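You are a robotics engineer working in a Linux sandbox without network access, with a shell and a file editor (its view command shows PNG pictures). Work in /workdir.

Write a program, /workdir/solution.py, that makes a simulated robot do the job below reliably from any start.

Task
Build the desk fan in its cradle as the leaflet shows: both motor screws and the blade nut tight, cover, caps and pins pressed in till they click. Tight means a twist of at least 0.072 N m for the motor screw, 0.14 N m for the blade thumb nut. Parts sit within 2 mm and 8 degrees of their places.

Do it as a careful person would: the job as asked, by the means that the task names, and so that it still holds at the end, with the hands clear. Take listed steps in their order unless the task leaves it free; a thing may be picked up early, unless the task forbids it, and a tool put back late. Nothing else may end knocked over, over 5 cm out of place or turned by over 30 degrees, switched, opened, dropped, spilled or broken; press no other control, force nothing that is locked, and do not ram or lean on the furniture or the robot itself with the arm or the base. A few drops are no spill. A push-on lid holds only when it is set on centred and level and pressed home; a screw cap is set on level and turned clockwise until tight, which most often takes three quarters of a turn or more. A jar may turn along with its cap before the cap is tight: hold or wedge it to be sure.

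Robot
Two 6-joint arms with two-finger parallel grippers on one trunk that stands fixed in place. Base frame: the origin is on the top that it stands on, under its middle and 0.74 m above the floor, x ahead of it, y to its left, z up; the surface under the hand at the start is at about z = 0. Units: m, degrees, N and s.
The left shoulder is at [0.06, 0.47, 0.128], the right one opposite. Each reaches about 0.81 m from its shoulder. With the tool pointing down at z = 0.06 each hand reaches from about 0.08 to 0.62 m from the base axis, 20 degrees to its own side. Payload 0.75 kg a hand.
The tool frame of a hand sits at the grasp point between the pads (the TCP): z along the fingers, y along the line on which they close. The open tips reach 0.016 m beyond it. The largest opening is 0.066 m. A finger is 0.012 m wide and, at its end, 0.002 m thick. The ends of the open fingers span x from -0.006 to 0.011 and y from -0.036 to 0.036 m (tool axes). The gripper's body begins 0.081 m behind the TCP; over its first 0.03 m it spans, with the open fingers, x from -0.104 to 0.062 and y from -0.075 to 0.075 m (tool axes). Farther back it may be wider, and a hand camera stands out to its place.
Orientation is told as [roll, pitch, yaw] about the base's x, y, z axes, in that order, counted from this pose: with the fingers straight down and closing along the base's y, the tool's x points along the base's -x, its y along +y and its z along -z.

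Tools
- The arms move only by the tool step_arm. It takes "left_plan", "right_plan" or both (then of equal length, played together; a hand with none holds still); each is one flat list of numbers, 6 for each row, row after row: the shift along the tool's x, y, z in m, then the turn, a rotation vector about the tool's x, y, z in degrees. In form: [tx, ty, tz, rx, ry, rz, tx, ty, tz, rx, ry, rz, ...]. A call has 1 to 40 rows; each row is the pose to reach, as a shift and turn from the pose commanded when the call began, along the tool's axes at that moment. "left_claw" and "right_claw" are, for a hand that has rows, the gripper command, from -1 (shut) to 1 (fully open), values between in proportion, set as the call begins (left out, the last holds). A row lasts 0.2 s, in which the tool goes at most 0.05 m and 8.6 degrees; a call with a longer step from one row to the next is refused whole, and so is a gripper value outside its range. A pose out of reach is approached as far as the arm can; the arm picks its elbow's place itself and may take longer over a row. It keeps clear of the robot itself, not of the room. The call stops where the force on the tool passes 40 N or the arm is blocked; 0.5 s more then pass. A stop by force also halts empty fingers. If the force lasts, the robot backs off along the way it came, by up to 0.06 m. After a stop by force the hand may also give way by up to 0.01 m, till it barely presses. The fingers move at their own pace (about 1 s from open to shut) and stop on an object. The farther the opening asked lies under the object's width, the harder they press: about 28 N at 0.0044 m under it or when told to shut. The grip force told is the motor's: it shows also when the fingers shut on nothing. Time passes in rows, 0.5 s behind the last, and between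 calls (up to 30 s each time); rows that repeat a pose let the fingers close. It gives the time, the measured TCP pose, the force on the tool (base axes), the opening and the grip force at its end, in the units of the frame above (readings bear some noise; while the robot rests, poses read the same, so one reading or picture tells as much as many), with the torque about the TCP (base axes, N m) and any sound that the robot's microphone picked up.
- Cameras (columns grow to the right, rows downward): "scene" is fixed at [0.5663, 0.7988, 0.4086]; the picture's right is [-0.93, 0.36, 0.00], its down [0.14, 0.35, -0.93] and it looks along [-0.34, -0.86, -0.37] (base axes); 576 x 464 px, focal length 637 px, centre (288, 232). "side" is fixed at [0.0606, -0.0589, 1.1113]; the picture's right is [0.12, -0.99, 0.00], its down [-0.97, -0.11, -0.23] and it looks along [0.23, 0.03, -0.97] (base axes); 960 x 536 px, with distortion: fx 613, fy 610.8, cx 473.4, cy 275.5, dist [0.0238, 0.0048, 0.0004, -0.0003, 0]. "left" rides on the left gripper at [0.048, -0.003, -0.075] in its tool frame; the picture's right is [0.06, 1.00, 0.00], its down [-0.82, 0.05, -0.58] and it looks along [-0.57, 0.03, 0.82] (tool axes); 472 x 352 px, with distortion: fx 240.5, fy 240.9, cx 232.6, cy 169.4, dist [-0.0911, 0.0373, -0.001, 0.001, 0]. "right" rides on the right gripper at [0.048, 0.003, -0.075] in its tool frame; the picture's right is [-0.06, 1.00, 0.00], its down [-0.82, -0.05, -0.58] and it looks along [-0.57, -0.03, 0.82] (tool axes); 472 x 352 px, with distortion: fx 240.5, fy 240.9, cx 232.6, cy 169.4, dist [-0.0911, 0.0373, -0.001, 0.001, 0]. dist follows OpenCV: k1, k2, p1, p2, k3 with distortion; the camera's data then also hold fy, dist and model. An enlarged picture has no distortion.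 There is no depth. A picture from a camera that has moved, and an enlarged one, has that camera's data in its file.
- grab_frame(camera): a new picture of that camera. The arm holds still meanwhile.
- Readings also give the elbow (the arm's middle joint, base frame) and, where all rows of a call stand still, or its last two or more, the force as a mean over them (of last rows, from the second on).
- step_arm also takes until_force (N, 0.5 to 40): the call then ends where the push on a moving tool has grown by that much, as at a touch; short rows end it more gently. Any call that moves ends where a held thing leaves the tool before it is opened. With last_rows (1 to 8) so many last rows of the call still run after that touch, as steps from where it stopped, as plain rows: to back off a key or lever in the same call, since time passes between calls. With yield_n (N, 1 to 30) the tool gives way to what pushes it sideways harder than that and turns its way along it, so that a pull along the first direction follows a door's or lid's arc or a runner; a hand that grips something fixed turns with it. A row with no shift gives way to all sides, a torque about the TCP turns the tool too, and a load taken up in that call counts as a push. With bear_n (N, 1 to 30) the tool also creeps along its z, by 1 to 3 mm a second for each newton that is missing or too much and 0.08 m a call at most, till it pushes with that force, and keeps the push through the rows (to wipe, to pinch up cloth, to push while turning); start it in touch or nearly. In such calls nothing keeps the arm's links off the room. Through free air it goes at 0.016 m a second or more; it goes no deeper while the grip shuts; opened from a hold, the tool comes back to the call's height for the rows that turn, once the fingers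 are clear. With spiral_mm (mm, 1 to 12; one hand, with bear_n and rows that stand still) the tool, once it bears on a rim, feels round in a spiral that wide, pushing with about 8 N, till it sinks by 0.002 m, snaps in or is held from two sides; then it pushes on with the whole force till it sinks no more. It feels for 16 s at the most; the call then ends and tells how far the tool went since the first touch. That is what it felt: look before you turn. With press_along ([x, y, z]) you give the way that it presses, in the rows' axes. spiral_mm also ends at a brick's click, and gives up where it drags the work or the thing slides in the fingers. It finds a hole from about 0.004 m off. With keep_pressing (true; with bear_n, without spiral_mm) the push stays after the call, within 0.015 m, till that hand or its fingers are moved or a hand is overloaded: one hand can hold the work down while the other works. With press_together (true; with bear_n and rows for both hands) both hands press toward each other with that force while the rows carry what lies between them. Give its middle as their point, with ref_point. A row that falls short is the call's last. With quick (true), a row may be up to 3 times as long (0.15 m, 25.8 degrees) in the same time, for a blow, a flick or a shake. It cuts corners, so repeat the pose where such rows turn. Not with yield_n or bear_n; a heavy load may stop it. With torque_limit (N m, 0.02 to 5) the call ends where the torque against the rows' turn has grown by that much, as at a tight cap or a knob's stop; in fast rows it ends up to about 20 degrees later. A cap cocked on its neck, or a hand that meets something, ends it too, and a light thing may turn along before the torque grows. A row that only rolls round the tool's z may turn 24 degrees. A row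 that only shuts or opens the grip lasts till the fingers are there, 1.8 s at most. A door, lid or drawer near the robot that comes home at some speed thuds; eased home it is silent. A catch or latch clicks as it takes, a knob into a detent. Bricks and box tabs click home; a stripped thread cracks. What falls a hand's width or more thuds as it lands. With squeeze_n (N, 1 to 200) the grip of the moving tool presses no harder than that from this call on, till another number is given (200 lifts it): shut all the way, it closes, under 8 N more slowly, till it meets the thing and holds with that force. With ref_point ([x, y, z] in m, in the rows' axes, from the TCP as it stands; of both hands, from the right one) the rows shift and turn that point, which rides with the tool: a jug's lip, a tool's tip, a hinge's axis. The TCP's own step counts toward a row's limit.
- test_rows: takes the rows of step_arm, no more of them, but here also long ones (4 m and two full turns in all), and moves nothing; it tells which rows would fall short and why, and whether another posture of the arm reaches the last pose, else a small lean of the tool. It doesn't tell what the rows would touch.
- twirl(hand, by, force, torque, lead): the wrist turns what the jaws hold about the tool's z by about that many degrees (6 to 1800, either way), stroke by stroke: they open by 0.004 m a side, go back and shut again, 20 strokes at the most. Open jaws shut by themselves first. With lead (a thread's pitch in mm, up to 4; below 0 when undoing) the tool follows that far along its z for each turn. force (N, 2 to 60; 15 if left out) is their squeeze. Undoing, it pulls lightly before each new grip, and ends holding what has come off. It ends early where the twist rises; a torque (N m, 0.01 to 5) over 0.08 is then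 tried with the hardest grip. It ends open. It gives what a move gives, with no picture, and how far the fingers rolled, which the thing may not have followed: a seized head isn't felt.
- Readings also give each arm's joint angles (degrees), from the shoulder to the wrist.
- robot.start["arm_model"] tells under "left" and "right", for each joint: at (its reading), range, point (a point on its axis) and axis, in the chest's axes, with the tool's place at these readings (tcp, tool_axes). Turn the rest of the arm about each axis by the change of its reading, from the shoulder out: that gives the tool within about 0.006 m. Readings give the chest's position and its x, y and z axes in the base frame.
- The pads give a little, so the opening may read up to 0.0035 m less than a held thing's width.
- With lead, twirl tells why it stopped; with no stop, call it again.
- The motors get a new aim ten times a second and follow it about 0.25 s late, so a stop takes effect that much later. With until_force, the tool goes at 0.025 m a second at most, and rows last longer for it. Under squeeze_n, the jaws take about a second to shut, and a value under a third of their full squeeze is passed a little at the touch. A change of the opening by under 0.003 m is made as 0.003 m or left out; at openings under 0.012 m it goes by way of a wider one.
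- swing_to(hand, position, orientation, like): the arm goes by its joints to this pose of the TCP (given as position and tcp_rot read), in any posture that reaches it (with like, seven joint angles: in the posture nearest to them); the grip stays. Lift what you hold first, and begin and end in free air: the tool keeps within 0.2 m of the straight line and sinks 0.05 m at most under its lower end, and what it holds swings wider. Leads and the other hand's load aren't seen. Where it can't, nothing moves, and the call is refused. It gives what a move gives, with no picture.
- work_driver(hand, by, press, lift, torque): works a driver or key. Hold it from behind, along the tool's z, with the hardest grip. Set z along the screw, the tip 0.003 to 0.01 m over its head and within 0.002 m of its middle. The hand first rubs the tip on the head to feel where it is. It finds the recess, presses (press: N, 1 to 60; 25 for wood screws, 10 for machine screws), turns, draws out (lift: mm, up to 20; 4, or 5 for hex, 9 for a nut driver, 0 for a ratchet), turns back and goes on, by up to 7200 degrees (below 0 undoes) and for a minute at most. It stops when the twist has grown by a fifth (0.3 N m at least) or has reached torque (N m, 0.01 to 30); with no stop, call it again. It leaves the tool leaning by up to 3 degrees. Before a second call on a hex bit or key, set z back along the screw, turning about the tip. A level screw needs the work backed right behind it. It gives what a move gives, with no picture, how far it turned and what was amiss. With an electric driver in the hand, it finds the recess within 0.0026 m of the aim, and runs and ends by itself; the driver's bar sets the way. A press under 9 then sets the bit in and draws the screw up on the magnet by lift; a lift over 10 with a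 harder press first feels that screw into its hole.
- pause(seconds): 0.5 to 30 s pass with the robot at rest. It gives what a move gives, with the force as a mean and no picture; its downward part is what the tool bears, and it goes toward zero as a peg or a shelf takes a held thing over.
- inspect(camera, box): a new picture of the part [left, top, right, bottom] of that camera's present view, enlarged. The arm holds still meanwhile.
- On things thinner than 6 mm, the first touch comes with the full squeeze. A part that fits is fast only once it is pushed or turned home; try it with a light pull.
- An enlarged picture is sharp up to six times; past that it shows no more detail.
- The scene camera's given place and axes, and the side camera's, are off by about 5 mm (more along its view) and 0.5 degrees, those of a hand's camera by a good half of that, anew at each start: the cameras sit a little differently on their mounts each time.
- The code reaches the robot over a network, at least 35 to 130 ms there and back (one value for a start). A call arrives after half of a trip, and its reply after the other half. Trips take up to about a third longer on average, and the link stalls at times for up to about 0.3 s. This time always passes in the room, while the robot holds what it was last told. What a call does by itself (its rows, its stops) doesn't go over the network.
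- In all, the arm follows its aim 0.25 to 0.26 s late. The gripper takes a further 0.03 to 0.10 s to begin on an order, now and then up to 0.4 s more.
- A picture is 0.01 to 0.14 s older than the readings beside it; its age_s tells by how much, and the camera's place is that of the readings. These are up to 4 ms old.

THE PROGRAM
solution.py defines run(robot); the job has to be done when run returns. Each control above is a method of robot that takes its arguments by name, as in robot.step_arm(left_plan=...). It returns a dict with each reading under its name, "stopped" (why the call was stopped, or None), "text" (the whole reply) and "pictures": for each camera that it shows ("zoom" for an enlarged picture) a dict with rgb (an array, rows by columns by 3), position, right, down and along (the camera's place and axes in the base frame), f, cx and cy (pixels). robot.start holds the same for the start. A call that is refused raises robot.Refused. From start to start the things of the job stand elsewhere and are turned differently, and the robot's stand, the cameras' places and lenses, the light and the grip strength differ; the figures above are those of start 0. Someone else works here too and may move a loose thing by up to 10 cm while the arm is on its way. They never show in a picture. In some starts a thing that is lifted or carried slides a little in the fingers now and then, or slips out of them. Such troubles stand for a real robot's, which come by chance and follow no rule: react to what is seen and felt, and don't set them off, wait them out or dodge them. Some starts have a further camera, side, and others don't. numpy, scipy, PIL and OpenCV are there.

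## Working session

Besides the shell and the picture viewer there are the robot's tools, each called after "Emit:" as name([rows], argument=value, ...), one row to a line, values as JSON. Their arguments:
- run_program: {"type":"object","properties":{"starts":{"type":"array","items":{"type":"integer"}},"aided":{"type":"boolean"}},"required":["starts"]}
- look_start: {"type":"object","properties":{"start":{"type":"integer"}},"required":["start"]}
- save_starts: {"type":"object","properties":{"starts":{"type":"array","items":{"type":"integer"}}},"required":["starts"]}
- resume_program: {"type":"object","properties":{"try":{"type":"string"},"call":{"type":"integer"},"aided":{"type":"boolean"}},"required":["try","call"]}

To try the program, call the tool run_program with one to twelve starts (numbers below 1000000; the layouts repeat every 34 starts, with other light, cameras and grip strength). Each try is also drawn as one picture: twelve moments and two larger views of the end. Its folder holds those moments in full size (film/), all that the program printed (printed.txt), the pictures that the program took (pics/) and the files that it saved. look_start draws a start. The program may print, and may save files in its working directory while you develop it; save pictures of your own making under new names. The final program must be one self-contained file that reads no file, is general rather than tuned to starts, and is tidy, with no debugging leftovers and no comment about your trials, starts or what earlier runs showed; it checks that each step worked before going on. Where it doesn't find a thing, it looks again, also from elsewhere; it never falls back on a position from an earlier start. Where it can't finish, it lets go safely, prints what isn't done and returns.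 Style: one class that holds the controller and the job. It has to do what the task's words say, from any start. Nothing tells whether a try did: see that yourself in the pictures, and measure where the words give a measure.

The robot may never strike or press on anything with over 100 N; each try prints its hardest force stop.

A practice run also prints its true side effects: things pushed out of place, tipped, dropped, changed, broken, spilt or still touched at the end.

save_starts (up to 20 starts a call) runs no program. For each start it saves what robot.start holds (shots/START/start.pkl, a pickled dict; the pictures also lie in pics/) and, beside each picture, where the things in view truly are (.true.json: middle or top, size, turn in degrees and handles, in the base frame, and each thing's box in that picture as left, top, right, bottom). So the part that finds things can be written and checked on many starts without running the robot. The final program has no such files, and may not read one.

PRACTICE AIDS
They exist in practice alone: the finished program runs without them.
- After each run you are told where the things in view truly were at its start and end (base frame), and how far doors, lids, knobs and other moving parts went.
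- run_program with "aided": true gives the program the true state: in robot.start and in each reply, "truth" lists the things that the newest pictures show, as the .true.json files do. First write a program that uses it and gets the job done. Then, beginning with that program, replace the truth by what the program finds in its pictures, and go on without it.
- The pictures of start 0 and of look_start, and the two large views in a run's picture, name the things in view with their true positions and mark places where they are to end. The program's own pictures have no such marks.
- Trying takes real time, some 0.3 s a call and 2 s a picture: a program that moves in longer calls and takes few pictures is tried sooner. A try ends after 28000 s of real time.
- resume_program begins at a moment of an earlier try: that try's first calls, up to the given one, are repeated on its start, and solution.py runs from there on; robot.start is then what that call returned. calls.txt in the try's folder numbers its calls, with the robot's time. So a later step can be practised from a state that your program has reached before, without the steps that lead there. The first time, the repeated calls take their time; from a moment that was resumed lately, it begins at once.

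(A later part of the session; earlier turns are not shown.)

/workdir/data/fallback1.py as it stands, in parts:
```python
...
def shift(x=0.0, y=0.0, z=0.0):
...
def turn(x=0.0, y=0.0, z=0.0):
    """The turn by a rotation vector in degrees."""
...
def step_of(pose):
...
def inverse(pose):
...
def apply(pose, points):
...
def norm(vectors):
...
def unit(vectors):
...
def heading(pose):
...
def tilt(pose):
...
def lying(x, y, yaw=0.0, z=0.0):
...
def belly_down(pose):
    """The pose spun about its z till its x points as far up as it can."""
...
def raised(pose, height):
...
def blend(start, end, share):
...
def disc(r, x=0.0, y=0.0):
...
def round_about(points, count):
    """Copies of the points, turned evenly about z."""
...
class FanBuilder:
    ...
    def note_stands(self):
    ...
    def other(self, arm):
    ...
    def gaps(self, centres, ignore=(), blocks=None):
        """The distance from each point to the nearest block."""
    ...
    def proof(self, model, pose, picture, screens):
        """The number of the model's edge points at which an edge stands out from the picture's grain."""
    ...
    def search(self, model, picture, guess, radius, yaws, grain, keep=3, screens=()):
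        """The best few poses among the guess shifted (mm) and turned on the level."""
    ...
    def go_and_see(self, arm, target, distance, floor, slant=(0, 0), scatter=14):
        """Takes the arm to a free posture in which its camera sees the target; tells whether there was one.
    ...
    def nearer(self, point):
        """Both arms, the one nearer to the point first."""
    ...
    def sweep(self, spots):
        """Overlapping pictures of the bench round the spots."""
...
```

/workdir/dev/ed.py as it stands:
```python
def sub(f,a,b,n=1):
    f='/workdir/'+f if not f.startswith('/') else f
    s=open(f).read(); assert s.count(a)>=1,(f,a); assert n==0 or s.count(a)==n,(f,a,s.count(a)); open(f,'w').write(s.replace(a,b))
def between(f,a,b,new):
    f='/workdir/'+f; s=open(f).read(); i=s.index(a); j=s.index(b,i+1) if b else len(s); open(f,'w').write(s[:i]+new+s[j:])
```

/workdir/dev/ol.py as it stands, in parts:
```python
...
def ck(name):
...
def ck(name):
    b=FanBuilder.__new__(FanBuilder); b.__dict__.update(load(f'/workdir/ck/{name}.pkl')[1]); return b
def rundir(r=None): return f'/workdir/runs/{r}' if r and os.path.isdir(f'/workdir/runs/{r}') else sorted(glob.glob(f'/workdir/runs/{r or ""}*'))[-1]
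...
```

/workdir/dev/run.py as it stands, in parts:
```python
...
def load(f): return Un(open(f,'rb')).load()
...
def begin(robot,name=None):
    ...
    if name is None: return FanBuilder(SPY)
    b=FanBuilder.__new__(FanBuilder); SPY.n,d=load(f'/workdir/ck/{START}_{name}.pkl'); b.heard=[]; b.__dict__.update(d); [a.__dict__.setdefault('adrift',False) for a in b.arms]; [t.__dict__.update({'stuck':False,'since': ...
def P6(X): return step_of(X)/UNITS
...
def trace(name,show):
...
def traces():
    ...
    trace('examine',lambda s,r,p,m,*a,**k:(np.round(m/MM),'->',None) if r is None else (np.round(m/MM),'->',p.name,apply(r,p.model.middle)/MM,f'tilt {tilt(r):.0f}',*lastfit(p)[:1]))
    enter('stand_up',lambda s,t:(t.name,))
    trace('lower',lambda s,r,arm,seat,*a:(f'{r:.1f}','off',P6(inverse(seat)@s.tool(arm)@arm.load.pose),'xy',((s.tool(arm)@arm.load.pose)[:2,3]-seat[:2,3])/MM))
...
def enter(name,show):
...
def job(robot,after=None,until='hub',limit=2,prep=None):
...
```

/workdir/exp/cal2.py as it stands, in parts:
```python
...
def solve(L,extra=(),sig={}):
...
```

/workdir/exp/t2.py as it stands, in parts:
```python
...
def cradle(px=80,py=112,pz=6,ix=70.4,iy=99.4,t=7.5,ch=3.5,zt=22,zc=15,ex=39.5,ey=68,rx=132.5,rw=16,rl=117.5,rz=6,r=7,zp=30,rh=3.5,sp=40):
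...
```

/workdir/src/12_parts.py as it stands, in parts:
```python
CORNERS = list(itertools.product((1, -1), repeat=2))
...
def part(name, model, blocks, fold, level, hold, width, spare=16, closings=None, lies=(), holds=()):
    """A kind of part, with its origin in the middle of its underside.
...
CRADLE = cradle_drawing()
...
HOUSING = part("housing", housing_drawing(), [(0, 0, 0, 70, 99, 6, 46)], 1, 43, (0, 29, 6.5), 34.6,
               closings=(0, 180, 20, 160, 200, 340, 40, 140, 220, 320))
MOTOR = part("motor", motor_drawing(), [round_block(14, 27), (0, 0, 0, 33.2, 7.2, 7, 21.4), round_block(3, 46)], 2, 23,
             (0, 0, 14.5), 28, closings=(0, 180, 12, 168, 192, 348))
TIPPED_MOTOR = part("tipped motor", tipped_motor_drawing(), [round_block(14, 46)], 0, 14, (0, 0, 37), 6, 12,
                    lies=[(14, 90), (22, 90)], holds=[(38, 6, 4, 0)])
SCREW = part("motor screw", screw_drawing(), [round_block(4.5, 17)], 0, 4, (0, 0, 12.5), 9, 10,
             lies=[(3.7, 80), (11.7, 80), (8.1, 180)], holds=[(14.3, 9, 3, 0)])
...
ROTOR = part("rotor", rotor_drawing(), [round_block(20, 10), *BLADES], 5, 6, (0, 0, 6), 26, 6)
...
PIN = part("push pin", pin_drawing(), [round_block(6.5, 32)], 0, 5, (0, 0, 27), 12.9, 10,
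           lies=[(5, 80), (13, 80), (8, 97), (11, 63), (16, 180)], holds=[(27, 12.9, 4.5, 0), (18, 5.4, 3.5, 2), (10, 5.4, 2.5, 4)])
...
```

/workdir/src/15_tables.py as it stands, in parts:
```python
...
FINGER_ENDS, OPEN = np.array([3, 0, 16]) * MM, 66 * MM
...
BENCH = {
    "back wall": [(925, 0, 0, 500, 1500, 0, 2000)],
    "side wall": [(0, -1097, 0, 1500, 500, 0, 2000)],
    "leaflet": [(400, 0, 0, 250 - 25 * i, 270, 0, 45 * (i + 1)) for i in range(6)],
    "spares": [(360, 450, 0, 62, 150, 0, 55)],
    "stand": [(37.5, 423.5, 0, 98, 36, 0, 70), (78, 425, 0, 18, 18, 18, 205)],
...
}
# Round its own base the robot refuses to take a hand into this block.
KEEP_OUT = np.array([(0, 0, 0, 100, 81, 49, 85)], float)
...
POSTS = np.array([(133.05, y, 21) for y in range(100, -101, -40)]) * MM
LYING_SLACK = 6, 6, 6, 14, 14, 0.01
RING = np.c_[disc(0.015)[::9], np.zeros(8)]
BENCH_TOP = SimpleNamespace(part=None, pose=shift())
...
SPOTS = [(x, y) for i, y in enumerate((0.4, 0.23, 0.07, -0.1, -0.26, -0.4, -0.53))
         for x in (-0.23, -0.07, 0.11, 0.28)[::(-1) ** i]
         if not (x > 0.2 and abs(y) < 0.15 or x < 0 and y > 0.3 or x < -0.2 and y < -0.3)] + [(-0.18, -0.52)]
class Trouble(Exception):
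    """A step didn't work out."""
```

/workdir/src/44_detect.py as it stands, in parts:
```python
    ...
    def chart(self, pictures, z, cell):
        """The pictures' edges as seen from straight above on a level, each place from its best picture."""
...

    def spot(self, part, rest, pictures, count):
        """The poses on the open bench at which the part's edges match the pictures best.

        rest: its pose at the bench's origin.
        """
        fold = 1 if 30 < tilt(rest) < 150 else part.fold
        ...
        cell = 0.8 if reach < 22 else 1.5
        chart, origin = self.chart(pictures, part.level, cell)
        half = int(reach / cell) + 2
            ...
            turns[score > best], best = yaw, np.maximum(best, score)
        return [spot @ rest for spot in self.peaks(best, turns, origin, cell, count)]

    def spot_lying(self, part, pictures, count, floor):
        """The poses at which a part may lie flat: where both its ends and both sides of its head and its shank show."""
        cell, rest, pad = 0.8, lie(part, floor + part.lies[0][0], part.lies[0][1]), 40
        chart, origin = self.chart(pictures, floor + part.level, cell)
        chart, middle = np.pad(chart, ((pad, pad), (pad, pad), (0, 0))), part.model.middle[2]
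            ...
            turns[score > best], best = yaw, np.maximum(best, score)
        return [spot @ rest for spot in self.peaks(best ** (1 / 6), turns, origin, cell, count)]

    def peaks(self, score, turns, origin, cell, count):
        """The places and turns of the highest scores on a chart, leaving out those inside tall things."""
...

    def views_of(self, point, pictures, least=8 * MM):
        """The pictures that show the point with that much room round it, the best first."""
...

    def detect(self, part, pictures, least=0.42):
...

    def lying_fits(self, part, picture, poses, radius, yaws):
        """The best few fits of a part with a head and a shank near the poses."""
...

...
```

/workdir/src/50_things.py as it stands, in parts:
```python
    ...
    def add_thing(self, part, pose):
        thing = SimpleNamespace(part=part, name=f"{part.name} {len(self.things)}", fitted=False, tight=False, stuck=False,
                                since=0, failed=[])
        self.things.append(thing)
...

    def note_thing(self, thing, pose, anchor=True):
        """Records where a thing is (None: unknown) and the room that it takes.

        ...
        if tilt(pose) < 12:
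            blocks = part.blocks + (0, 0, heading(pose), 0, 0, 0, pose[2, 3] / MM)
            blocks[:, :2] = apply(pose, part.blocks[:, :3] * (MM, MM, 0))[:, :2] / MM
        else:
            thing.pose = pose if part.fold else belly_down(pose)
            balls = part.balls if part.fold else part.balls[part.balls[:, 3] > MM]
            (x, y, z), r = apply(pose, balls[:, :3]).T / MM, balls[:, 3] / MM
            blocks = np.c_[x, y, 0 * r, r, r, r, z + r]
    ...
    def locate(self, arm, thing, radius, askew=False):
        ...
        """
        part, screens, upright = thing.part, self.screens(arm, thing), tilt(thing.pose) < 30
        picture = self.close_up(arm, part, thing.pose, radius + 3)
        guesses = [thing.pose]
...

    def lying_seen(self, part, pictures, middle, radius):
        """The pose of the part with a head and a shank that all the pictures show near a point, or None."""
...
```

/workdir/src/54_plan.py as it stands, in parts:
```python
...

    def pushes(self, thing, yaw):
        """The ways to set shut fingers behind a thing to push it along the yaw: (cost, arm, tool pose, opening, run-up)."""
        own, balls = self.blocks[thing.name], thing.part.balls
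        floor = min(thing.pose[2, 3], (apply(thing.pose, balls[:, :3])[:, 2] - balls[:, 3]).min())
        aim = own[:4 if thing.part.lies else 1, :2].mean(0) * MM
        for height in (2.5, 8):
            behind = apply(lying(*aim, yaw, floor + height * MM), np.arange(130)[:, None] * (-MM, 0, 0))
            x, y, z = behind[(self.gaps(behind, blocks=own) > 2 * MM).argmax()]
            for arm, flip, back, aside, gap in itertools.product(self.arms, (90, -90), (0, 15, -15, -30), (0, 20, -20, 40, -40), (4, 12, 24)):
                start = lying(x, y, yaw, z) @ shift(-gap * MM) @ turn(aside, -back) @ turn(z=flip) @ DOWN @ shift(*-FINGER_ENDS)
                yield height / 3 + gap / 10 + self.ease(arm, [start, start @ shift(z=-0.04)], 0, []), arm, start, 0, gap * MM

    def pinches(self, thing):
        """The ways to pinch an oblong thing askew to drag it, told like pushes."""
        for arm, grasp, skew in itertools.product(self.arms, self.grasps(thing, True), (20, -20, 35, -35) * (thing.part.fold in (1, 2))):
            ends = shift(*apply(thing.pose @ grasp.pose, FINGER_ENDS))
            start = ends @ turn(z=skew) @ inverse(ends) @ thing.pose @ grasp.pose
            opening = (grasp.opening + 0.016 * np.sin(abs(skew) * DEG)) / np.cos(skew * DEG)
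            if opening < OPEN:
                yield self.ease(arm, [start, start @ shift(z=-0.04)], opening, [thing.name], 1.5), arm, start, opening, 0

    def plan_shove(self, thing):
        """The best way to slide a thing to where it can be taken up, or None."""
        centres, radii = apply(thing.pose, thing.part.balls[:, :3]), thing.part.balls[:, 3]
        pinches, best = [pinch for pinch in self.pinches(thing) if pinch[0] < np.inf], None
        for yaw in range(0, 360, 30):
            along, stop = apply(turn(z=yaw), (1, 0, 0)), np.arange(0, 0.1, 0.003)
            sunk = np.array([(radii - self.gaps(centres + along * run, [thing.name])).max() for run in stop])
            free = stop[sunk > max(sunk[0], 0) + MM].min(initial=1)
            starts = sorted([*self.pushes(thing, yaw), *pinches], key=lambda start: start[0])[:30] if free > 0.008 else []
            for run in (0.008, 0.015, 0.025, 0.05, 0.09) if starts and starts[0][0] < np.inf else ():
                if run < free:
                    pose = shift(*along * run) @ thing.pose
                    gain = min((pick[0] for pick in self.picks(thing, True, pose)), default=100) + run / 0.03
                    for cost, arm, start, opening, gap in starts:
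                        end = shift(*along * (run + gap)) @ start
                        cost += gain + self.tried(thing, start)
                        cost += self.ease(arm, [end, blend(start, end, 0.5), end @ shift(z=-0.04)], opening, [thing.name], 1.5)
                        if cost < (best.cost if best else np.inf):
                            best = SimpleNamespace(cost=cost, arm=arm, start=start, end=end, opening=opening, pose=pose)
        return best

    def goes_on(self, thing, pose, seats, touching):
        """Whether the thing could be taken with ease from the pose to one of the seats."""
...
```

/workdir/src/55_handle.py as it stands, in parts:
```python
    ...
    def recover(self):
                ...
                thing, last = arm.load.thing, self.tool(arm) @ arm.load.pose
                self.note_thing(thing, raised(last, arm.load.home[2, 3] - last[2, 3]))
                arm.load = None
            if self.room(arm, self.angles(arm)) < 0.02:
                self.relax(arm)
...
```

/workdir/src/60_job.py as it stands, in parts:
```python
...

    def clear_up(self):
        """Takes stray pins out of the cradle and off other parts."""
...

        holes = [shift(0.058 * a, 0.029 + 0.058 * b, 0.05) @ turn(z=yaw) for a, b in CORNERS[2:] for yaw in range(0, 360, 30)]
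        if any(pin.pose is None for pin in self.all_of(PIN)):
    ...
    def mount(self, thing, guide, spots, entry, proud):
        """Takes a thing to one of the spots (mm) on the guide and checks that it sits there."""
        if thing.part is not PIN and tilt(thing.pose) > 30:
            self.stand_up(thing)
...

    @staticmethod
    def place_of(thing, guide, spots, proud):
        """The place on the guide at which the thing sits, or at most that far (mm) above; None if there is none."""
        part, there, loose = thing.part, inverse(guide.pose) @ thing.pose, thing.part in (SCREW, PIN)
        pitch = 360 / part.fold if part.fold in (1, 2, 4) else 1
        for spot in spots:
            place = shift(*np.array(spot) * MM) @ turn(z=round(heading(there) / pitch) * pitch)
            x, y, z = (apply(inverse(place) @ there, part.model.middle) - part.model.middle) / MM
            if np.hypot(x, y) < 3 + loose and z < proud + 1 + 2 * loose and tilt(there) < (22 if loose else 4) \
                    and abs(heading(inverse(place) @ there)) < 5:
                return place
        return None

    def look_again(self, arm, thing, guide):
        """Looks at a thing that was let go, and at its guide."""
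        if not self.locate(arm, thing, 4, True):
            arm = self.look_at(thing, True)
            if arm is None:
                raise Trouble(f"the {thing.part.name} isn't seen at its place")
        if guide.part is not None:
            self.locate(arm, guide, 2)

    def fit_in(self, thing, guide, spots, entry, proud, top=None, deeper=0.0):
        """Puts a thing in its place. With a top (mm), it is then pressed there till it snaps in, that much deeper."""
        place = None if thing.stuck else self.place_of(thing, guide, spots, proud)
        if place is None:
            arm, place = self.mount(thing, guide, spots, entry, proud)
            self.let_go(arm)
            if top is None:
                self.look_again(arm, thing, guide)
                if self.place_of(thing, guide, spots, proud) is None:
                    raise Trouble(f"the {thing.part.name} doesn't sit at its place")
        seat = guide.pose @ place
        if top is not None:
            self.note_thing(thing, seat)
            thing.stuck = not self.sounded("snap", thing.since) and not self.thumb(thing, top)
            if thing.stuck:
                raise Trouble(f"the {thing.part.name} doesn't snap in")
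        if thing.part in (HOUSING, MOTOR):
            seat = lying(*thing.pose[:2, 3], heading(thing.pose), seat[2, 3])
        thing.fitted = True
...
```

View /workdir/v/a.png

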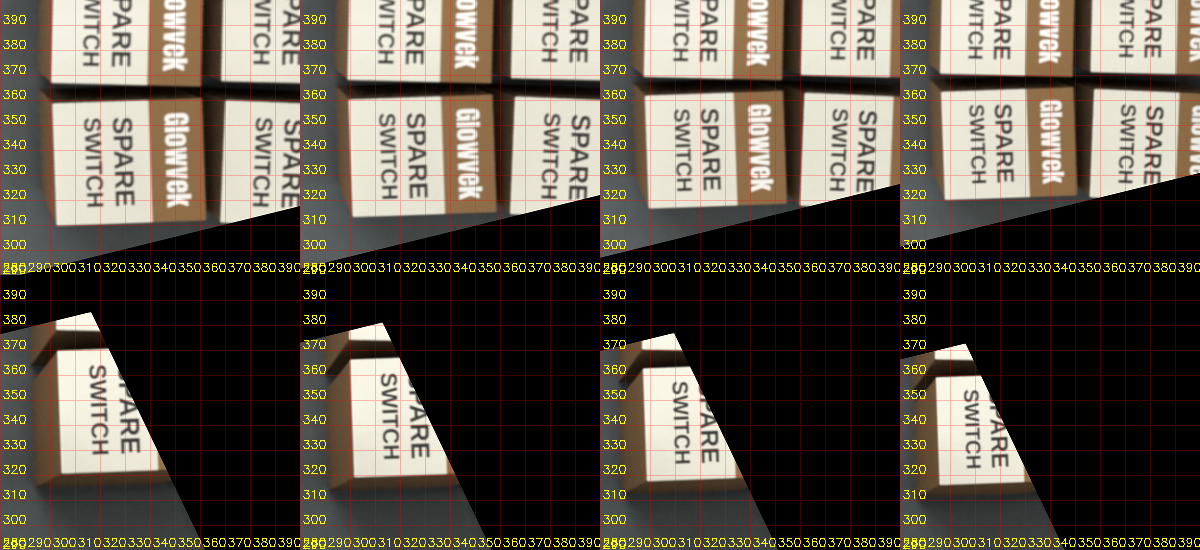

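```bash
cd /workdir/dev; python3 - <<'E'
from ed import *
sub('src/15_tables.py','"spares": [(360, 450, 0, 62, 150, 0, 55)]','"spares": [(359, 456, 0, 63, 143, 0, 44)]')
between('src/54_plan.py','    def pushes(self','    def goes_on(self','''    def pushes(self, thing, yaw):
        """The ways to set shut fingers behind a thing, to push it along the yaw."""
        own, balls = self.blocks[thing.name], thing.part.balls
        floor = min(thing.pose[2, 3], (apply(thing.pose, balls[:, :3])[:, 2] - balls[:, 3]).min())
        aim = own[:4 if thing.part.lies else 1, :2].mean(0) * MM
        for height in (2.5, 8):
            behind = apply(lying(*aim, yaw, floor + height * MM), np.arange(130)[:, None] * (-MM, 0, 0))
            x, y, z = behind[(self.gaps(behind, blocks=own) > 2 * MM).argmax()]
            for arm, flip, back, aside, gap in itertools.product(self.arms, (90, -90), (0, 15, -15, -30), (0, 20, -20, 40, -40), (4, 12, 24)):
                start = lying(x, y, yaw, z) @ shift(-gap * MM) @ turn(aside, -back) @ turn(z=flip) @ DOWN @ shift(*-FINGER_ENDS)
                cost = height / 3 + gap / 10 + self.ease(arm, [start, start @ shift(z=-0.04)], 0, [])
                yield SimpleNamespace(cost=cost, arm=arm, start=start, opening=0, gap=gap * MM, pose=thing.pose)

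    def pinches(self, thing):
        """The ways to pinch an oblong thing askew, which turns it some way, to drag it."""
        for arm, grasp, skew in itertools.product(self.arms, self.grasps(thing, True), (20, -20, 35, -35)):
            opening = (grasp.opening + 0.016 * np.sin(abs(skew) * DEG)) / np.cos(skew * DEG)
            if thing.part.fold in (1, 2) and opening < OPEN:
                ends = shift(*apply(thing.pose @ grasp.pose, FINGER_ENDS))
                skewed, turned = (ends @ turn(z=skew * share) @ inverse(ends) @ thing.pose for share in (1, 0.7))
                start = skewed @ grasp.pose
                cost = self.ease(arm, [start, start @ shift(z=-0.04)], opening, [thing.name], 1.5)
                yield SimpleNamespace(cost=cost, arm=arm, start=start, opening=opening, gap=0, pose=turned)

    def plan_shove(self, thing):
        """The best way to slide a thing to where it can be taken up, or None."""
        centres, radii = apply(thing.pose, thing.part.balls[:, :3]), thing.part.balls[:, 3]
        pinches, best = list(self.pinches(thing)), None
        for yaw in range(0, 360, 30):
            along, runs = apply(turn(z=yaw), (1, 0, 0)), np.arange(0, 0.1, 0.003)
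            sunk = np.array([(radii - self.gaps(centres + along * run, [thing.name])).max() for run in runs])
            free = runs[sunk > max(sunk[0], 0) + MM].min(initial=1)
            ways = sorted([*self.pushes(thing, yaw), *pinches], key=lambda way: way.cost)[:20] if free > 0.008 else []
            for run in [run for run in (0.008, 0.015, 0.025, 0.05, 0.09) if run < free]:
                ends = [shift(*along * (run + way.gap)) @ way.start for way in ways]
                costs = [way.cost + self.tried(thing, way.start) + run / 0.03
                         + self.ease(way.arm, [end, blend(way.start, end, 0.5), end @ shift(z=-0.04)], way.opening, [thing.name], 1.5)
                         for way, end in zip(ways, ends)]
                if min(costs) < (best.cost if best else np.inf):
                    way, end = ways[np.argmin(costs)], ends[np.argmin(costs)]
                    pose = shift(*along * run) @ way.pose
                    cost = min(costs) + min((pick[0] for pick in self.picks(thing, True, pose)), default=100)
                    if cost < (best.cost if best else np.inf):
                        best = SimpleNamespace(**{**vars(way), "cost": cost, "end": end, "pose": pose})
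        return best

''')
sub('dev/ol.py',"b.__dict__.update(load(f'/workdir/ck/{name}.pkl')[1]); return b","b.__dict__.update(load(f'/workdir/ck/{name}.pkl')[1]); b.blocks['spares']=np.array(BENCH['spares'],float); return b")
sub('dev/run.py',"b.things and b.note_thing(","b.blocks['spares']=np.array(BENCH['spares'],float); b.things and b.note_thing(")
E
./py <<'E'
import time
for name,sel in (('9_nut',lambda b:[b.the(BATTERY)]),('14_survey',lambda b:b.all_of(PIN)),('23_survey',lambda b:[b.the(BATTERY)]),('6_survey',lambda b:[b.the(NUT)]),('0_survey',lambda b:b.all_of(PIN)),('10_survey',lambda b:b.all_of(PIN)),('13_survey',lambda b:b.all_of(PIN)),('9_survey',lambda b:b.all_of(PIN))):
    b=ck(name); b.note_stands()
    for t in sel(b):
        t.failed=[]
        if t.pose is None: continue
        t0=time.time(); p=b.picks(t,True)
        if len(p)<20: print(name,t.name,b.middle(t)/MM,len(p),p and p[0][0])
        if not p:
            w=b.plan_shove(t); print('  ->',round(time.time()-t0,1), w and (round(w.cost,1),w.arm.name,w.opening,apply(w.start,FINGER_ENDS)/MM,apply(w.end,FINGER_ENDS)/MM,180-tilt(w.start),w.start[:3,2]))
E
```

```text
9_nut battery 6 [302.73 250.37  17.79] 0 []
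  -> 5.6 (np.float64(33.2), 'left', np.float64(0.06491740251685942), array([302.74, 250.43,   7.22]), array([277.74, 250.43,   7.22]), np.float64(40.12409140877614), array([ 0.61, -0.21, -0.76]))
14_survey push pin 16 [111.1    6.45   5.  ] 0 []
  -> 6.6 (np.float64(16.3), 'right', 0, array([116.72, -17.21,   6.95]), array([102.22,   7.9 ,   6.95]), np.float64(19.99999999999997), array([ 0.3 ,  0.17, -0.94]))
23_survey battery 6 [102.01 360.75  17.76] 0 []
  -> 6.9 (np.float64(4.8), 'left', np.float64(0.06491740251685942), array([127.  , 360.03,   5.79]), array([127.  , 310.03,   5.79]), np.float64(9.997035692268213), array([-0.14,  0.1 , -0.98]))
6_survey blade nut 9 [282.64 264.87   8.59] 1 4.129794141631891
0_survey push pin 15 [122.7  -55.56  11.41] 6 9.964419587689862
10_survey push pin 15 [76.35 59.87  5.  ] 0 []
  -> 6.9 (np.float64(118.6), 'left', 0, array([95.92, 70.61,  6.95]), array([-6.08, 70.61,  6.95]), np.float64(0.0), array([ 0.,  0., -1.]))
10_survey push pin 16 [135.9  -79.05  12.08] 10 11.18641599447551
13_survey push pin 15 [-88.69  79.01   5.  ] 4 23.928350644717447
```

```bash
cd /workdir/dev; python3 - <<'E'
from ed import *
between('src/60_job.py','    def clear_up(self','        holes = [shift(0.058','''    def in_the_way(self, pin):
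        """Whether a pin lies in the cradle, on another part, or where the fan would keep the fingers from it."""
        points = apply(pin.pose, np.linspace((0, 0, 0), (0, 0, 0.03), 6)) * (1, 1, 0)
        parts = [thing.name for thing in self.things if thing.part not in (PIN, DRIVER) and thing.pose is not None]
        if self.gaps(points, blocks=FAN).min() < 8 * MM:
            return True
        if self.gaps(points, blocks=np.vstack([self.blocks[name] for name in parts])).min() < 0 and self.picks(pin, True):
            return True
        self.blocks["fan"] = FAN
        picks = self.picks(pin, True, ignore=parts)
        del self.blocks["fan"]
        return len(picks) < 5

    def clear_up(self):
        """Moves the pins that are in the way to the open bench."""
        def clear(pin):
            for _ in range(4):
                if not self.in_the_way(pin):
                    return
                self.set_aside(pin, holes)
            raise Trouble("a push pin is still in the way")

''')
sub('src/15_tables.py','# Round its own base','FAN = np.array([(0, 0, 0, 70, 99, 6, 75)], float)\n# Round its own base')
sub('dev/run.py',"    enter('stand_up',","    enter('shove',lambda s,t:(t.name,))\n    trace('plan_shove',lambda s,w,t:(None,) if w is None else (round(w.cost,1),w.arm.name,w.opening,apply(w.start,FINGER_ENDS)/MM,apply(w.end,FINGER_ENDS)/MM,f'lean {180-tilt(w.start):.0f}'))\n    enter('stand_up',")
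E
grep -E "^(14 survey|9 nut)" ../ck/index.txt
cat > /workdir/solution.py <<'E'
import sys; sys.path.insert(0,'/workdir/dev'); from run import *; import run as R
@guarded
def run(robot):
    if R.START==9: job(robot, after='nut', until='battery', limit=3)
    else: job(robot, after='survey', until='clear', limit=3)
E
```

```text
14 survey 069_start14 217
9 nut 069_start9 621
```

Emit:
resume_program(try="069_start9", call=621, aided=true)

```text
start 9: the program ran to its end; ended at 1142 s after 66 calls; force stops 0; side effects: none; picture: runs/073_start9/film.png
truly, at the start (base frame, m): desk fan housing middle [0.209, 0.194, 0.024], turned -156.0 degrees; eared motor middle [0.373, 0.221, 0.023], turned 82.0 degrees; fan rotor middle [0.564, -0.453, 0.005], turned 57.0 degrees; battery pack middle [0.62, 0.205, 0.009], turned -164.0 degrees; speed board middle [0.434, -0.214, 0.014], turned 70.0 degrees; front guard middle [0.165, -0.25, 0.014], turned 78.0 degrees; motor screw middle [0.45, 0.055, 0.03], turned 0.0 degrees; motor screw middle [0.45, 0.015, 0.03], turned 0.0 degrees; push pin middle [0.419, -0.05, 0.005], turned 1.0 degrees; push pin middle [0.2, -0.01, 0.005], turned -106.0 degrees; push pin middle [0.35, -0.014, 0.013], turned 88.0 degrees; push pin middle [0.58, -0.31, 0.005], turned 116.0 degrees; blade thumb nut middle [0.492, 0.166, 0.007], turned -122.0 degrees; battery cover middle [0.204, -0.443, 0.01], turned 97.0 degrees; speed wheel cap middle [0.295, -0.403, 0.007], turned -34.0 degrees; hub cap middle [0.329, -0.306, 0.005], turned 135.0 degrees
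truly, at the end (base frame, m): desk fan housing middle [0.316, -0.045, 0.032], turned 0.0 degrees; eared motor middle [0.317, -0.016, 0.034], turned 1.0 degrees; fan rotor middle [0.316, -0.017, 0.043], turned 89.0 degrees; battery pack middle [0.287, -0.118, 0.055], turned 0.0 degrees; speed board middle [0.434, -0.214, 0.014], turned 70.0 degrees; front guard middle [0.165, -0.25, 0.014], turned 78.0 degrees; motor screw middle [0.29, -0.016, 0.028], turned 173.0 degrees; push pin middle [0.419, -0.05, 0.005], turned 1.0 degrees; push pin middle [0.2, -0.01, 0.005], turned -106.0 degrees; push pin middle [0.133, 0.029, 0.005], turned 31.0 degrees; push pin middle [0.58, -0.31, 0.005], turned 116.0 degrees; blade thumb nut middle [0.317, -0.016, 0.055], turned 121.0 degrees; battery cover middle [0.204, -0.443, 0.01], turned 97.0 degrees; speed wheel cap middle [0.295, -0.403, 0.007], turned -34.0 degrees; hub cap middle [0.329, -0.306, 0.005], turned 135.0 degrees; electric cross screwdriver middle [0.311, 0.379, 0.159], turned -1.0 degrees
073_start9 last ck ['battery:687']
```

```bash
cd /workdir/dev; grep -v -E "roll|settle" ../runs/073_start9/log.txt | cut -c1-170 | head -40
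```

```text
[621 1023s 313r] ===== battery
[621 1023s 313r] >> set_aside battery 6
[621 1023s 313r] >> shove battery 6
[621 1023s 319r] plan_shove 33.2 left 0.06491740251685942 [302.74 250.43   7.22] [277.74 250.43   7.22] lean 40
[633 1054s 327r] >> find battery 6
[635 1056s 328r] locate battery 6 True share 1.00 ex 0.93 n 155 moved [-0.12  0.2   0.15 -0.88  0.42  1.62] ERR [ 0.6  0.  -0.1]
[635 1056s 328r] >> set_aside battery 6
[635 1056s 329r] >> pick battery 6 left rough lean 20 at [285.68 250.08  -0.06]
[638 1065s 331r] locate battery 6 True share 1.00 ex 0.90 n 155 moved [-0.72  0.22  0.04  0.29 -0.01 -0.01] ERR [ 1.2 -0.4 -0. ]
[640 1067s 332r] locate battery 6 True share 1.00 ex 0.76 n 155 moved [ 0.3  -0.1   0.45  0.12 -0.22 -0.02] ERR [ 1.  -0.2  0.4]
[646 1073s 334r] check_load battery w 0.0361 share 1.00 ex 0.75 n 139 moved [-0.42  0.   -0.24 -0.14  0.05 -0.28] ERR [ 0.6  0.1 -0.1]
[649 1090s 342r] check_load battery w 0.0361 share 1.00 ex 0.76 n 140 moved [-0.27  0.15 -0.19  0.39 -0.03 -0.38] ERR [-0.1 -1.2 -0.3]
[651 1093s 344r] lower 0.0 off [ 2.1  -0.4   0.02 -0.03 -0.21  0.09] xy [0.4 2.1]
[654 1098s 345r] >> pick battery 6 right  lean 0 at [-155.  -45.    0.]
[657 1103s 346r] anchor right False [-0.05  0.04  0.16 -0.08  0.02 -0.12] [0.05, -0.08, 0.01]
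[659 1106s 347r] locate battery 6 True share 1.00 ex 0.87 n 155 moved [ 0.42 -0.25 -0.04  0.1  -0.29  0.1 ] ERR [ 0.3  0.4 -0. ]
[661 1107s 348r] locate battery 6 True share 1.00 ex 0.86 n 155 moved [ 0.07  0.03 -0.12 -0.06 -0.09  0.  ] ERR [ 0.2  0.4 -0.1]
[669 1117s 351r] check_load battery w 0.0361 share 0.94 ex 0.74 n 132 moved [0.08 0.59 0.63 0.27 0.08 0.06] ERR [ 0.5 -0.8  0.5]
[669 1117s 351r] >> insert battery [-28.84 -72.82  45.83   0.29   0.1    0.17]
[671 1126s 354r] check_load battery w 0.0361 share 0.95 ex 0.83 n 134 moved [ 0.19  0.51  0.63  0.01 -0.2  -0.03] ERR [0.3 0.2 0.3]
[672 1126s 355r] locate housing 1 True share 0.81 ex 0.64 n 593 moved [ 0.19  0.75 -0.05 -0.25 -0.31 -0.17] ERR [-0.   0.2 -0.5]
[674 1128s 356r] check_load battery w 0.0361 share 0.96 ex 0.81 n 135 moved [ 0.32  0.64  0.4   0.56 -0.39  0.01] ERR [ 1.   0.5 -0.2]
[675 1128s 356r] locate housing 1 True share 0.95 ex 0.72 n 634 moved [-0.3  -0.13 -0.13 -0.07  0.03  0.01] ERR [-0.3  0.1 -0.6]
[681 1135s 359r] lower -0.2 off [ 0.46 -1.   -0.16  0.04  0.03 -0.31] xy [ 0.46 -1.  ]
[685 1140s 361r] locate battery 6 True share 1.00 ex 0.92 n 155 moved [ 0.51 -0.16 -0.02  0.   -0.56  0.31] ERR [ 0.3 -0.3  0.3]
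[686 1140s 361r] locate housing 1 True share 0.96 ex 0.70 n 799 moved [-0.12 -0.77  0.01  0.05  0.03 -0.01] ERR [ 0.6 -0.7 -0.5]
[687 1142s 362r] CHECKPOINT battery 687
```

Emit:
resume_program(try="069_start14", call=217, aided=true)

```text
start 14: the program ran to its end; ended at 587 s after 96 calls; force stops 0; side effects: none; picture: runs/074_start14/film.png
truly, at the start (base frame, m): desk fan housing middle [0.184, 0.202, 0.024], turned -122.0 degrees; eared motor middle [0.497, 0.236, 0.023], turned -103.0 degrees; fan rotor middle [0.563, -0.457, 0.005], turned 79.0 degrees; battery pack middle [0.386, 0.267, 0.009], turned 42.0 degrees; speed board middle [0.472, -0.34, 0.014], turned 28.0 degrees; front guard middle [0.208, -0.249, 0.014], turned -112.0 degrees; motor screw middle [0.45, 0.055, 0.03], turned 0.0 degrees; motor screw middle [0.45, 0.015, 0.03], turned 0.0 degrees; push pin middle [0.502, -0.282, 0.005], turned -46.0 degrees; push pin middle [0.428, -0.038, 0.005], turned 166.0 degrees; push pin middle [0.322, -0.104, 0.013], turned -122.0 degrees; push pin middle [0.351, 0.006, 0.013], turned 46.0 degrees; blade thumb nut middle [0.508, 0.302, 0.007], turned 12.0 degrees; battery cover middle [0.283, -0.431, 0.01], turned -36.0 degrees; speed wheel cap middle [0.417, -0.523, 0.007], turned 62.0 degrees; hub cap middle [0.344, -0.312, 0.005], turned 115.0 degrees
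truly, at the end (base frame, m): desk fan housing middle [0.184, 0.202, 0.024], turned -122.0 degrees; eared motor middle [0.497, 0.236, 0.023], turned -103.0 degrees; fan rotor middle [0.563, -0.457, 0.005], turned 79.0 degrees; battery pack middle [0.386, 0.267, 0.009], turned 42.0 degrees; speed board middle [0.472, -0.34, 0.014], turned 28.0 degrees; front guard middle [0.208, -0.249, 0.014], turned -112.0 degrees; motor screw middle [0.45, 0.055, 0.03], turned 0.0 degrees; motor screw middle [0.45, 0.015, 0.03], turned 0.0 degrees; push pin middle [0.502, -0.282, 0.005], turned -46.0 degrees; push pin middle [0.118, -0.014, 0.005], turned -115.0 degrees; push pin middle [0.18, 0.001, 0.005], turned 22.0 degrees; push pin middle [0.176, -0.072, 0.005], turned -94.0 degrees; blade thumb nut middle [0.508, 0.302, 0.007], turned 12.0 degrees; battery cover middle [0.283, -0.431, 0.01], turned -36.0 degrees; speed wheel cap middle [0.417, -0.523, 0.007], turned 62.0 degrees; hub cap middle [0.344, -0.312, 0.005], turned 115.0 degrees
074_start14 last ck ['clear:313']
```

```bash
cd /workdir; cp -r src data/src_bak9; cd dev; python3 - <<'E'
from ed import *
# hollow housing
sub('src/12_parts.py','''MOTOR = part(''','''# Once the housing is in the cradle, the fingers may go between its walls.
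HOLLOW = np.array([(0, 0, 0, 70, 99, 6, 3), (0, -68.5, 0, 69, 29.5, 0, 39), (0, 29, 0, 17.3, 17.3, 17.3, 15)]
                  + [(x, 0, 0, 1.6, 97, 0, 46) for x in (68.4, -68.4)] + [(0, y, 0, 68, 1.6, 0, 46) for y in (97.4, -39.4, -97.4)]
                  + [(58 * a, 29 + 58 * b, 0, 9, 9, 9, 46) for a, b in CORNERS] + [(x, 29, 0, 6, 6, 6, 22) for x in (26, -26)]
                  + [(x, 29 + y, 30 * i, 1.4, 18, 0, 38) for i, (x, y) in enumerate(round_about([65, 0], 12)) if i % 3])
MOTOR = part(''') if 0 else None
sub('src/12_parts.py','''MOTOR = part("motor"''','''# Once the housing is in the cradle, the fingers may go between its walls.
HOLLOW = np.array([(0, 0, 0, 70, 99, 6, 3), (0, -68.5, 0, 69, 29.5, 0, 39), (0, 29, 0, 17.3, 17.3, 17.3, 15)]
                  + [(x, 0, 0, 1.6, 97, 0, 46) for x in (68.4, -68.4)] + [(0, y, 0, 68, 1.6, 0, 46) for y in (97.4, -39.4, -97.4)]
                  + [(58 * a, 29 + 58 * b, 0, 9, 9, 9, 46) for a, b in CORNERS] + [(x, 29, 0, 6, 6, 6, 22) for x in (26, -26)]
                  + [(x, 29 + y, 30 * i, 1.4, 18, 0, 38) for i, (x, y) in enumerate(disc(65)[::6])])
MOTOR = part("motor"''')
sub('src/50_things.py','''            blocks = part.blocks + (0, 0, heading(pose), 0, 0, 0, pose[2, 3] / MM)
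            blocks[:, :2] = apply(pose, part.blocks[:, :3] * (MM, MM, 0))[:, :2] / MM
        else:
            thing.pose = pose if part.fold else belly_down(pose)
            balls = part.balls if part.fold else part.balls[part.balls[:, 3] > MM]
''','''            blocks = (HOLLOW if part is HOUSING and thing.fitted else part.blocks) + (0, 0, heading(pose), 0, 0, 0, pose[2, 3] / MM)
            blocks[:, :2] = apply(pose, blocks[:, :3] * (MM, MM, 0))[:, :2] / MM
        else:
            thing.pose = belly_down(pose) if part.lies else pose
            balls = part.balls[part.balls[:, 3] > MM] if part.lies else part.balls
''')
sub('src/50_things.py','''self.screens(arm, thing), tilt(thing.pose) < 30
''','''self.screens(arm, thing), tilt(thing.pose) < 30 or not thing.part.lies
''')
sub('src/50_things.py','''tight=False, stuck=False,
                                since=0, failed=[])''','''tight=False, stuck=False,
                                fallen=False, since=0, failed=[])''')
sub('src/60_job.py',"if thing.part is not PIN and tilt(thing.pose) > 30:","if thing.part in (SCREW, TIPPED_MOTOR) and tilt(thing.pose) > 30:")
# detection with floors
sub('src/44_detect.py','''    def spot(self, part, rest, pictures, count):
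        """The poses on the open bench at which the part's edges match the pictures best.

        rest: its pose at the bench's origin.
''','''    def spot(self, part, rest, pictures, count, floor=0):
        """The poses on a floor of that height (mm) at which the part's edges match the pictures best.

        rest: its pose at the bench's origin.
''')
sub('src/44_detect.py',"chart, origin = self.chart(pictures, part.level, cell)","chart, origin = self.chart(pictures, floor + part.level, cell)")
sub('src/44_detect.py',"self.peaks(best, turns, origin, cell, count)]","self.peaks(best, turns, origin, cell, count, floor)]")
sub('src/44_detect.py',"lie(part, floor + part.lies[0][0], part.lies[0][1]), 40","lie(part, *part.lies[0]), 40")
sub('src/44_detect.py',"self.peaks(best ** (1 / 6), turns, origin, cell, count)]","self.peaks(best ** (1 / 6), turns, origin, cell, count, floor)]")
between('src/44_detect.py','    def peaks(self','    def views_of(','''    def peaks(self, score, turns, origin, cell, count, floor):
        """The places and turns of the highest scores on a chart, leaving out those inside tall things or in the air."""
        rows, columns = np.nonzero((score >= cv2.dilate(score, np.ones((15, 15), np.uint8))) & (score > 0.01))
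        spots = np.c_[origin[:2] + np.c_[columns, rows] * cell * MM, np.full(len(rows), floor * MM)]
        free = (self.gaps(spots + (0, 0, 12.5 * MM)) > 0) & ((self.gaps(spots) < 9 * MM) | (floor == 0))
        order = np.argsort(-score[rows, columns] * free)[:min(count, free.sum())]
        return [lying(*spots[i, :2], turns[rows[i], columns[i]], floor * MM) for i in order]

''')
between('src/44_detect.py','    def lying_fits(self',None,'''    def floors(self, spots, radius):
        """The heights (mm) of what may bear a part that near to the spots, the widest first."""
        side = np.arange(-radius, radius, radius / 9)
        grid = np.array([(x + a, y + b, 0) for x, y in spots for a in side for b in side if np.hypot(a, b) < radius])
        tops = {0, *(top for blocks in self.blocks.values() for top in np.round(blocks[:, 6]) if top < 80)}
        bare = {top: (np.abs(np.minimum(self.gaps(grid + (0, 0, (top + 2) * MM)) / MM, top + 2) - 2) < 0.6).sum() for top in tops}
        floors = []
        for top in sorted(tops, key=bare.get, reverse=True):
            if bare[top] > 3 and all(abs(top - floor) > 9 for floor in floors):
                floors.append(top)
        return floors or [0]

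    def suspects(self, part, pictures, floor):
        """The places on a floor where a part may be, the likeliest first."""
        if not part.lies:
            poses = [self.detect(part, pictures)] * (floor == 0) + self.spot(part, shift(), pictures, 1 + (floor == 0), floor)
            return [apply(pose, part.model.middle) for pose in poses if pose is not None]
        axis, (height, lean) = np.linspace((0, 0, 0.1), (0, 0, 1.9), 6) * part.model.middle, part.lies[-1]
        poses = [pose for pose in self.spot_lying(part, pictures, 30, floor)
                 if self.gaps(apply(pose, axis) * (1, 1, 0) + (0, 0, (floor + 12.5) * MM)).min() > -MM]
        poses = poses[:2 if floor else len(pictures) // 2 + 5]
        if lean == 180:
            poses += self.spot(part, lie(part, height, lean), pictures, 1 if floor else len(pictures) // 4 + 2, floor)
        return [apply(pose, part.model.middle) for pose in poses]
''')
between('src/50_things.py','    def lying_seen(self',None,'''    @staticmethod
    def attitudes(part):
        """How a loose part may lie at the origin, each with the turns on the level that make it look different."""
        if part.lies:
            return [(lie(part, height, lean), range(0, 360 if lean < 170 else 1, 8)) for height, lean in part.lies]
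        leans = [shift(z=0.15 * part.radius) @ turn(y=17) @ turn(z=spin) for spin in range(0, 360 // (part.fold or 360), 60)]
        return [(shift(), range(0, 360 // (part.fold or 360), 5))] + [(lean, range(0, 360, 5 if part.fold else 45)) for lean in leans]

    def likeness(self, part, pictures, guess, screens):
        """How well all the pictures bear out the part near the guess, and its fit in each."""
        poses, slack = [guess] * len(pictures), self.slack(part, 6, 6, 14, 14)
        for reach in (3, 1):
            fits = [self.fit(part.model, [picture], pose, slack, reach, screens) for picture, pose in zip(pictures, poses)]
            poses = [fit.pose for fit in fits]
        found = sum(fit.exact * fit.shown + self.proof(part.model, fit.pose, picture, screens) for picture, fit in zip(pictures, fits))
        apart = step_of(shift(*-part.model.middle) @ inverse(poses[0]) @ poses[-1] @ shift(*part.model.middle)) / UNITS
        balls, fixtures = part.balls[part.balls[:, 3] > MM * bool(part.lies)], [self.blocks[name] for name in ("plate", "brackets", "rack")]
        sunk = max(min((balls[:, 3] - self.gaps(apply(pose, balls[:, :3]), blocks=np.vstack(fixtures))).max() for pose in poses),
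                   -self.gaps(apply(poses[0], part.model.middle)) - 3 * MM) / MM
        share = found / (2 * max(sum(fit.shown for fit in fits), 130) + 20) - max(sunk - 2, 0) / 20
        return share - max(norm(apart[3:5]) - 8, 0) / 100 - max(norm(apart[:3]) - 5, 0) / 50, fits

    def seen(self, part, pictures, rests, radius):
        """The pose of a loose part that all the pictures show that near (mm) to one of the resting places, or None."""
        screens = [(CRADLE, shift())] + [(thing.part.model, thing.pose) for thing in self.things if thing.fitted and thing.part is not ROTOR]
        best, grain, slack = (0.61, None), max(part.radius / (22 * MM), radius / 25, 1), self.slack(part, 6, 6, 14, 14)
        for picture, rest in itertools.product(pictures, rests):
            guesses = [guess for pose, yaws in self.attitudes(part)
                       for guess in self.search(part.model, picture, shift(*rest) @ pose, radius, yaws, grain, 2)]
            fits = [self.fit(part.model, [picture], guess, slack, 2.5 * grain, screens) for guess in guesses]
            for rough in sorted(fits, key=lambda fit: -fit.merit)[:3]:
                best = max(best, self.likeness(part, pictures, rough.pose, screens), key=lambda item: item[0])
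        views = [(picture, fit.pose) for picture, fit in zip(pictures, best[1] or ()) if fit.count > 30]
        if not views:
            return None
        middles = np.array([apply(pose, part.model.middle) for _, pose in views])
        rays = unit(middles - [inverse(picture.view)[:3, 3] for picture, _ in views])
        weights = np.eye(3) - 0.9 * rays[:, :, None] * rays[:, None]
        middle = np.linalg.solve(weights.sum(0), np.einsum("nij,nj->i", weights, middles))
        return self.at_rest(part, middle, blend(views[0][1], views[-1][1], 0.5))

    def at_rest(self, part, middle, attitude):
        """The pose of a part with that middle and attitude, made exact if it is nearly flat on the bench or the cradle."""
        (x, y, _), height, lean = attitude[:3, 2], middle[2] / MM, tilt(attitude)
        plate = 8 * (self.gaps(middle * (1, 1, 0), blocks=self.blocks["plate"]) < 0)
        usual = (part.lies[0], part.lies[-1]) if part.lies else [(part.model.middle[2] / MM, 0)]
        flats = [(flat + rise, slope) for flat, slope in usual for rise in (0, plate)]
        height, lean = next((flat for flat in flats if abs(flat[0] - height) < 2.6 and abs(flat[1] - lean) < 4), (height - 0.7, lean))
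        pose = lying(*middle[:2], np.degrees(np.arctan2(y, x))) @ lie(part, height, lean)
        return pose if part.lies else pose @ turn(z=heading(inverse(pose) @ attitude))

    def examine(self, part, middle, radius=10, floors=None):
        """Finds out from two sides how a loose part lies that near (mm) to a point; None if there is none."""
        reach, radius = max(part.model.middle[2], part.radius) + 3 * MM, max(radius, part.radius / MM * bool(part.lies))
        floors = floors or [max(middle[2] / MM - part.level - 12, 0) if part.lies else (middle - part.model.middle)[2] / MM]
        rests = [np.r_[middle[:2], floor * MM] for floor in floors]
        points = [middle] if len(rests) == 1 else [rest + (0, 0, part.level * MM) for rest in rests]
        for arm in self.nearer(middle):
            pictures = [self.picture(arm, points, radius + reach / MM) for slant in ((12, 22), (12, -22))
                        if self.go_and_see(arm, max(points, key=lambda point: point[2]), 0.12 + reach + radius * MM, middle[2] + 0.05, slant, 7)]
            if pictures:
                return self.seen(part, pictures, rests, radius)
        return None

    def strays(self, part, pictures, floors=(0,)):
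        """Yields the poses of loose parts that the pictures lead to and that aren't known yet."""
        tried = []
        for floor in floors:
            for middle in self.suspects(part, pictures, floor):
                known = [self.middle(thing) for thing in self.all_of(part) if thing.pose is not None]
                if all(norm(middle - other) > 0.011 for other in known + tried):
                    tried.append(middle)
                    pose = self.examine(part, middle, floors=[floor])
                    if pose is not None and all(norm(apply(pose, part.model.middle) - other) > 0.006 for other in known):
                        yield pose

    def find_pins(self, pictures):
        lost = [pin for pin in self.all_of(PIN) if pin.pose is None]
        for pin, pose in zip(lost, self.strays(PIN, pictures)):
            self.note_thing(pin, pose)

    def sightings(self, kinds, middle, radius):
        """Yields (kind, pose or None) for ever wider looks: that near (mm) to a point, round about, all over the bench."""
        rounds = [SPOTS, [(x + 0.06, y - 0.07) for x, y in SPOTS]]
        if middle is not None:
            for kind in kinds:
                yield kind, self.examine(kind, middle, radius, self.floors([middle[:2]], radius * MM + kind.radius / 2))
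            rounds = [[middle[:2]], [middle[:2] + 0.08 * np.array(corner) for corner in CORNERS]] + rounds
        for spots in rounds:
            pictures = self.sweep(spots)
            for kind in kinds if pictures else ():
                yield kind, next(self.strays(kind, pictures, self.floors(spots, 0.09)), None)

    def find(self, thing):
        """Looks for a thing where it was last, then farther and farther off."""
        last, middle = thing.pose, None if thing.pose is None else self.middle(thing)
        if last is not None and not thing.fallen and tilt(last) < 30 and (self.look_at(thing, True) or self.look_at(thing, True)):
            return
        self.note_thing(thing, None)
        kinds = (MOTOR, TIPPED_MOTOR) if thing.part in (MOTOR, TIPPED_MOTOR) else (thing.part,)
        for kind, pose in self.sightings(kinds, middle, 35 if thing.fallen else 12):
            others = [self.middle(other) for other in self.all_of(kind) if other.pose is not None]
            if pose is not None and all(norm(apply(pose, kind.model.middle) - other) > 0.006 for other in others):
                thing.part, thing.fallen = kind, False
                return self.note_thing(thing, pose)
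        self.note_thing(thing, last)
        raise Trouble(f"the {thing.part.name} wasn't found")
''')
sub('src/15_tables.py','LYING_SLACK = 6, 6, 6, 14, 14, 0.01\n','')
sub('src/55_handle.py','''                self.note_thing(thing, raised(last, arm.load.home[2, 3] - last[2, 3]))
                arm.load = None
''','''                self.note_thing(thing, raised(last, arm.load.home[2, 3] - last[2, 3]))
                arm.load, thing.fallen = None, True
''')
sub('dev/run.py',"{'stuck':False,'since':0,","{'stuck':False,'since':0,'fallen':False,")
sub('dev/run.py',"b.things and b.note_thing(b.things[0],b.things[0].pose)","[b.note_thing(t,t.pose) for t in b.things[:2] if t.pose is not None]")
E
grep -n "lying_fits\|lying_seen\|LYING_SLACK" ../src/*.py; grep -E "^13 nut" ../ck/index.txt; ../dev/lt 069_start13 "battery" 1 3 2 | cut -c1-200
```

```text
13 nut 069_start13 761
[197 296s] detect front guard [8.88 -196.94 -0.25 0.02 -0.17 5.47]
[197 296s] detect battery cover [0.43 -385.93 0.22 0.13 -0.29 -112.34]
[197 296s] detect rotor [145.68 -381.08 0.95 -0.17 -0.17 34.02]
[197 296s] detect motor [206.35 269.01 0.34 -0.12 0.01 7.14]
[197 296s] detect battery [89.63 325.03 -0.12 0.18 -0.02 109.03]
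[197 296s] detect speed board [-248.78 -188.03 0.14 0.01 -0.11 72.9 ]
[197 296s] detect hub cap [-126.63 -269.79 0.15 0.02 0.12 0. ]
[197 296s] detect blade nut [63.18 185.18 0.49 -0.05 0.16 2.59]
```

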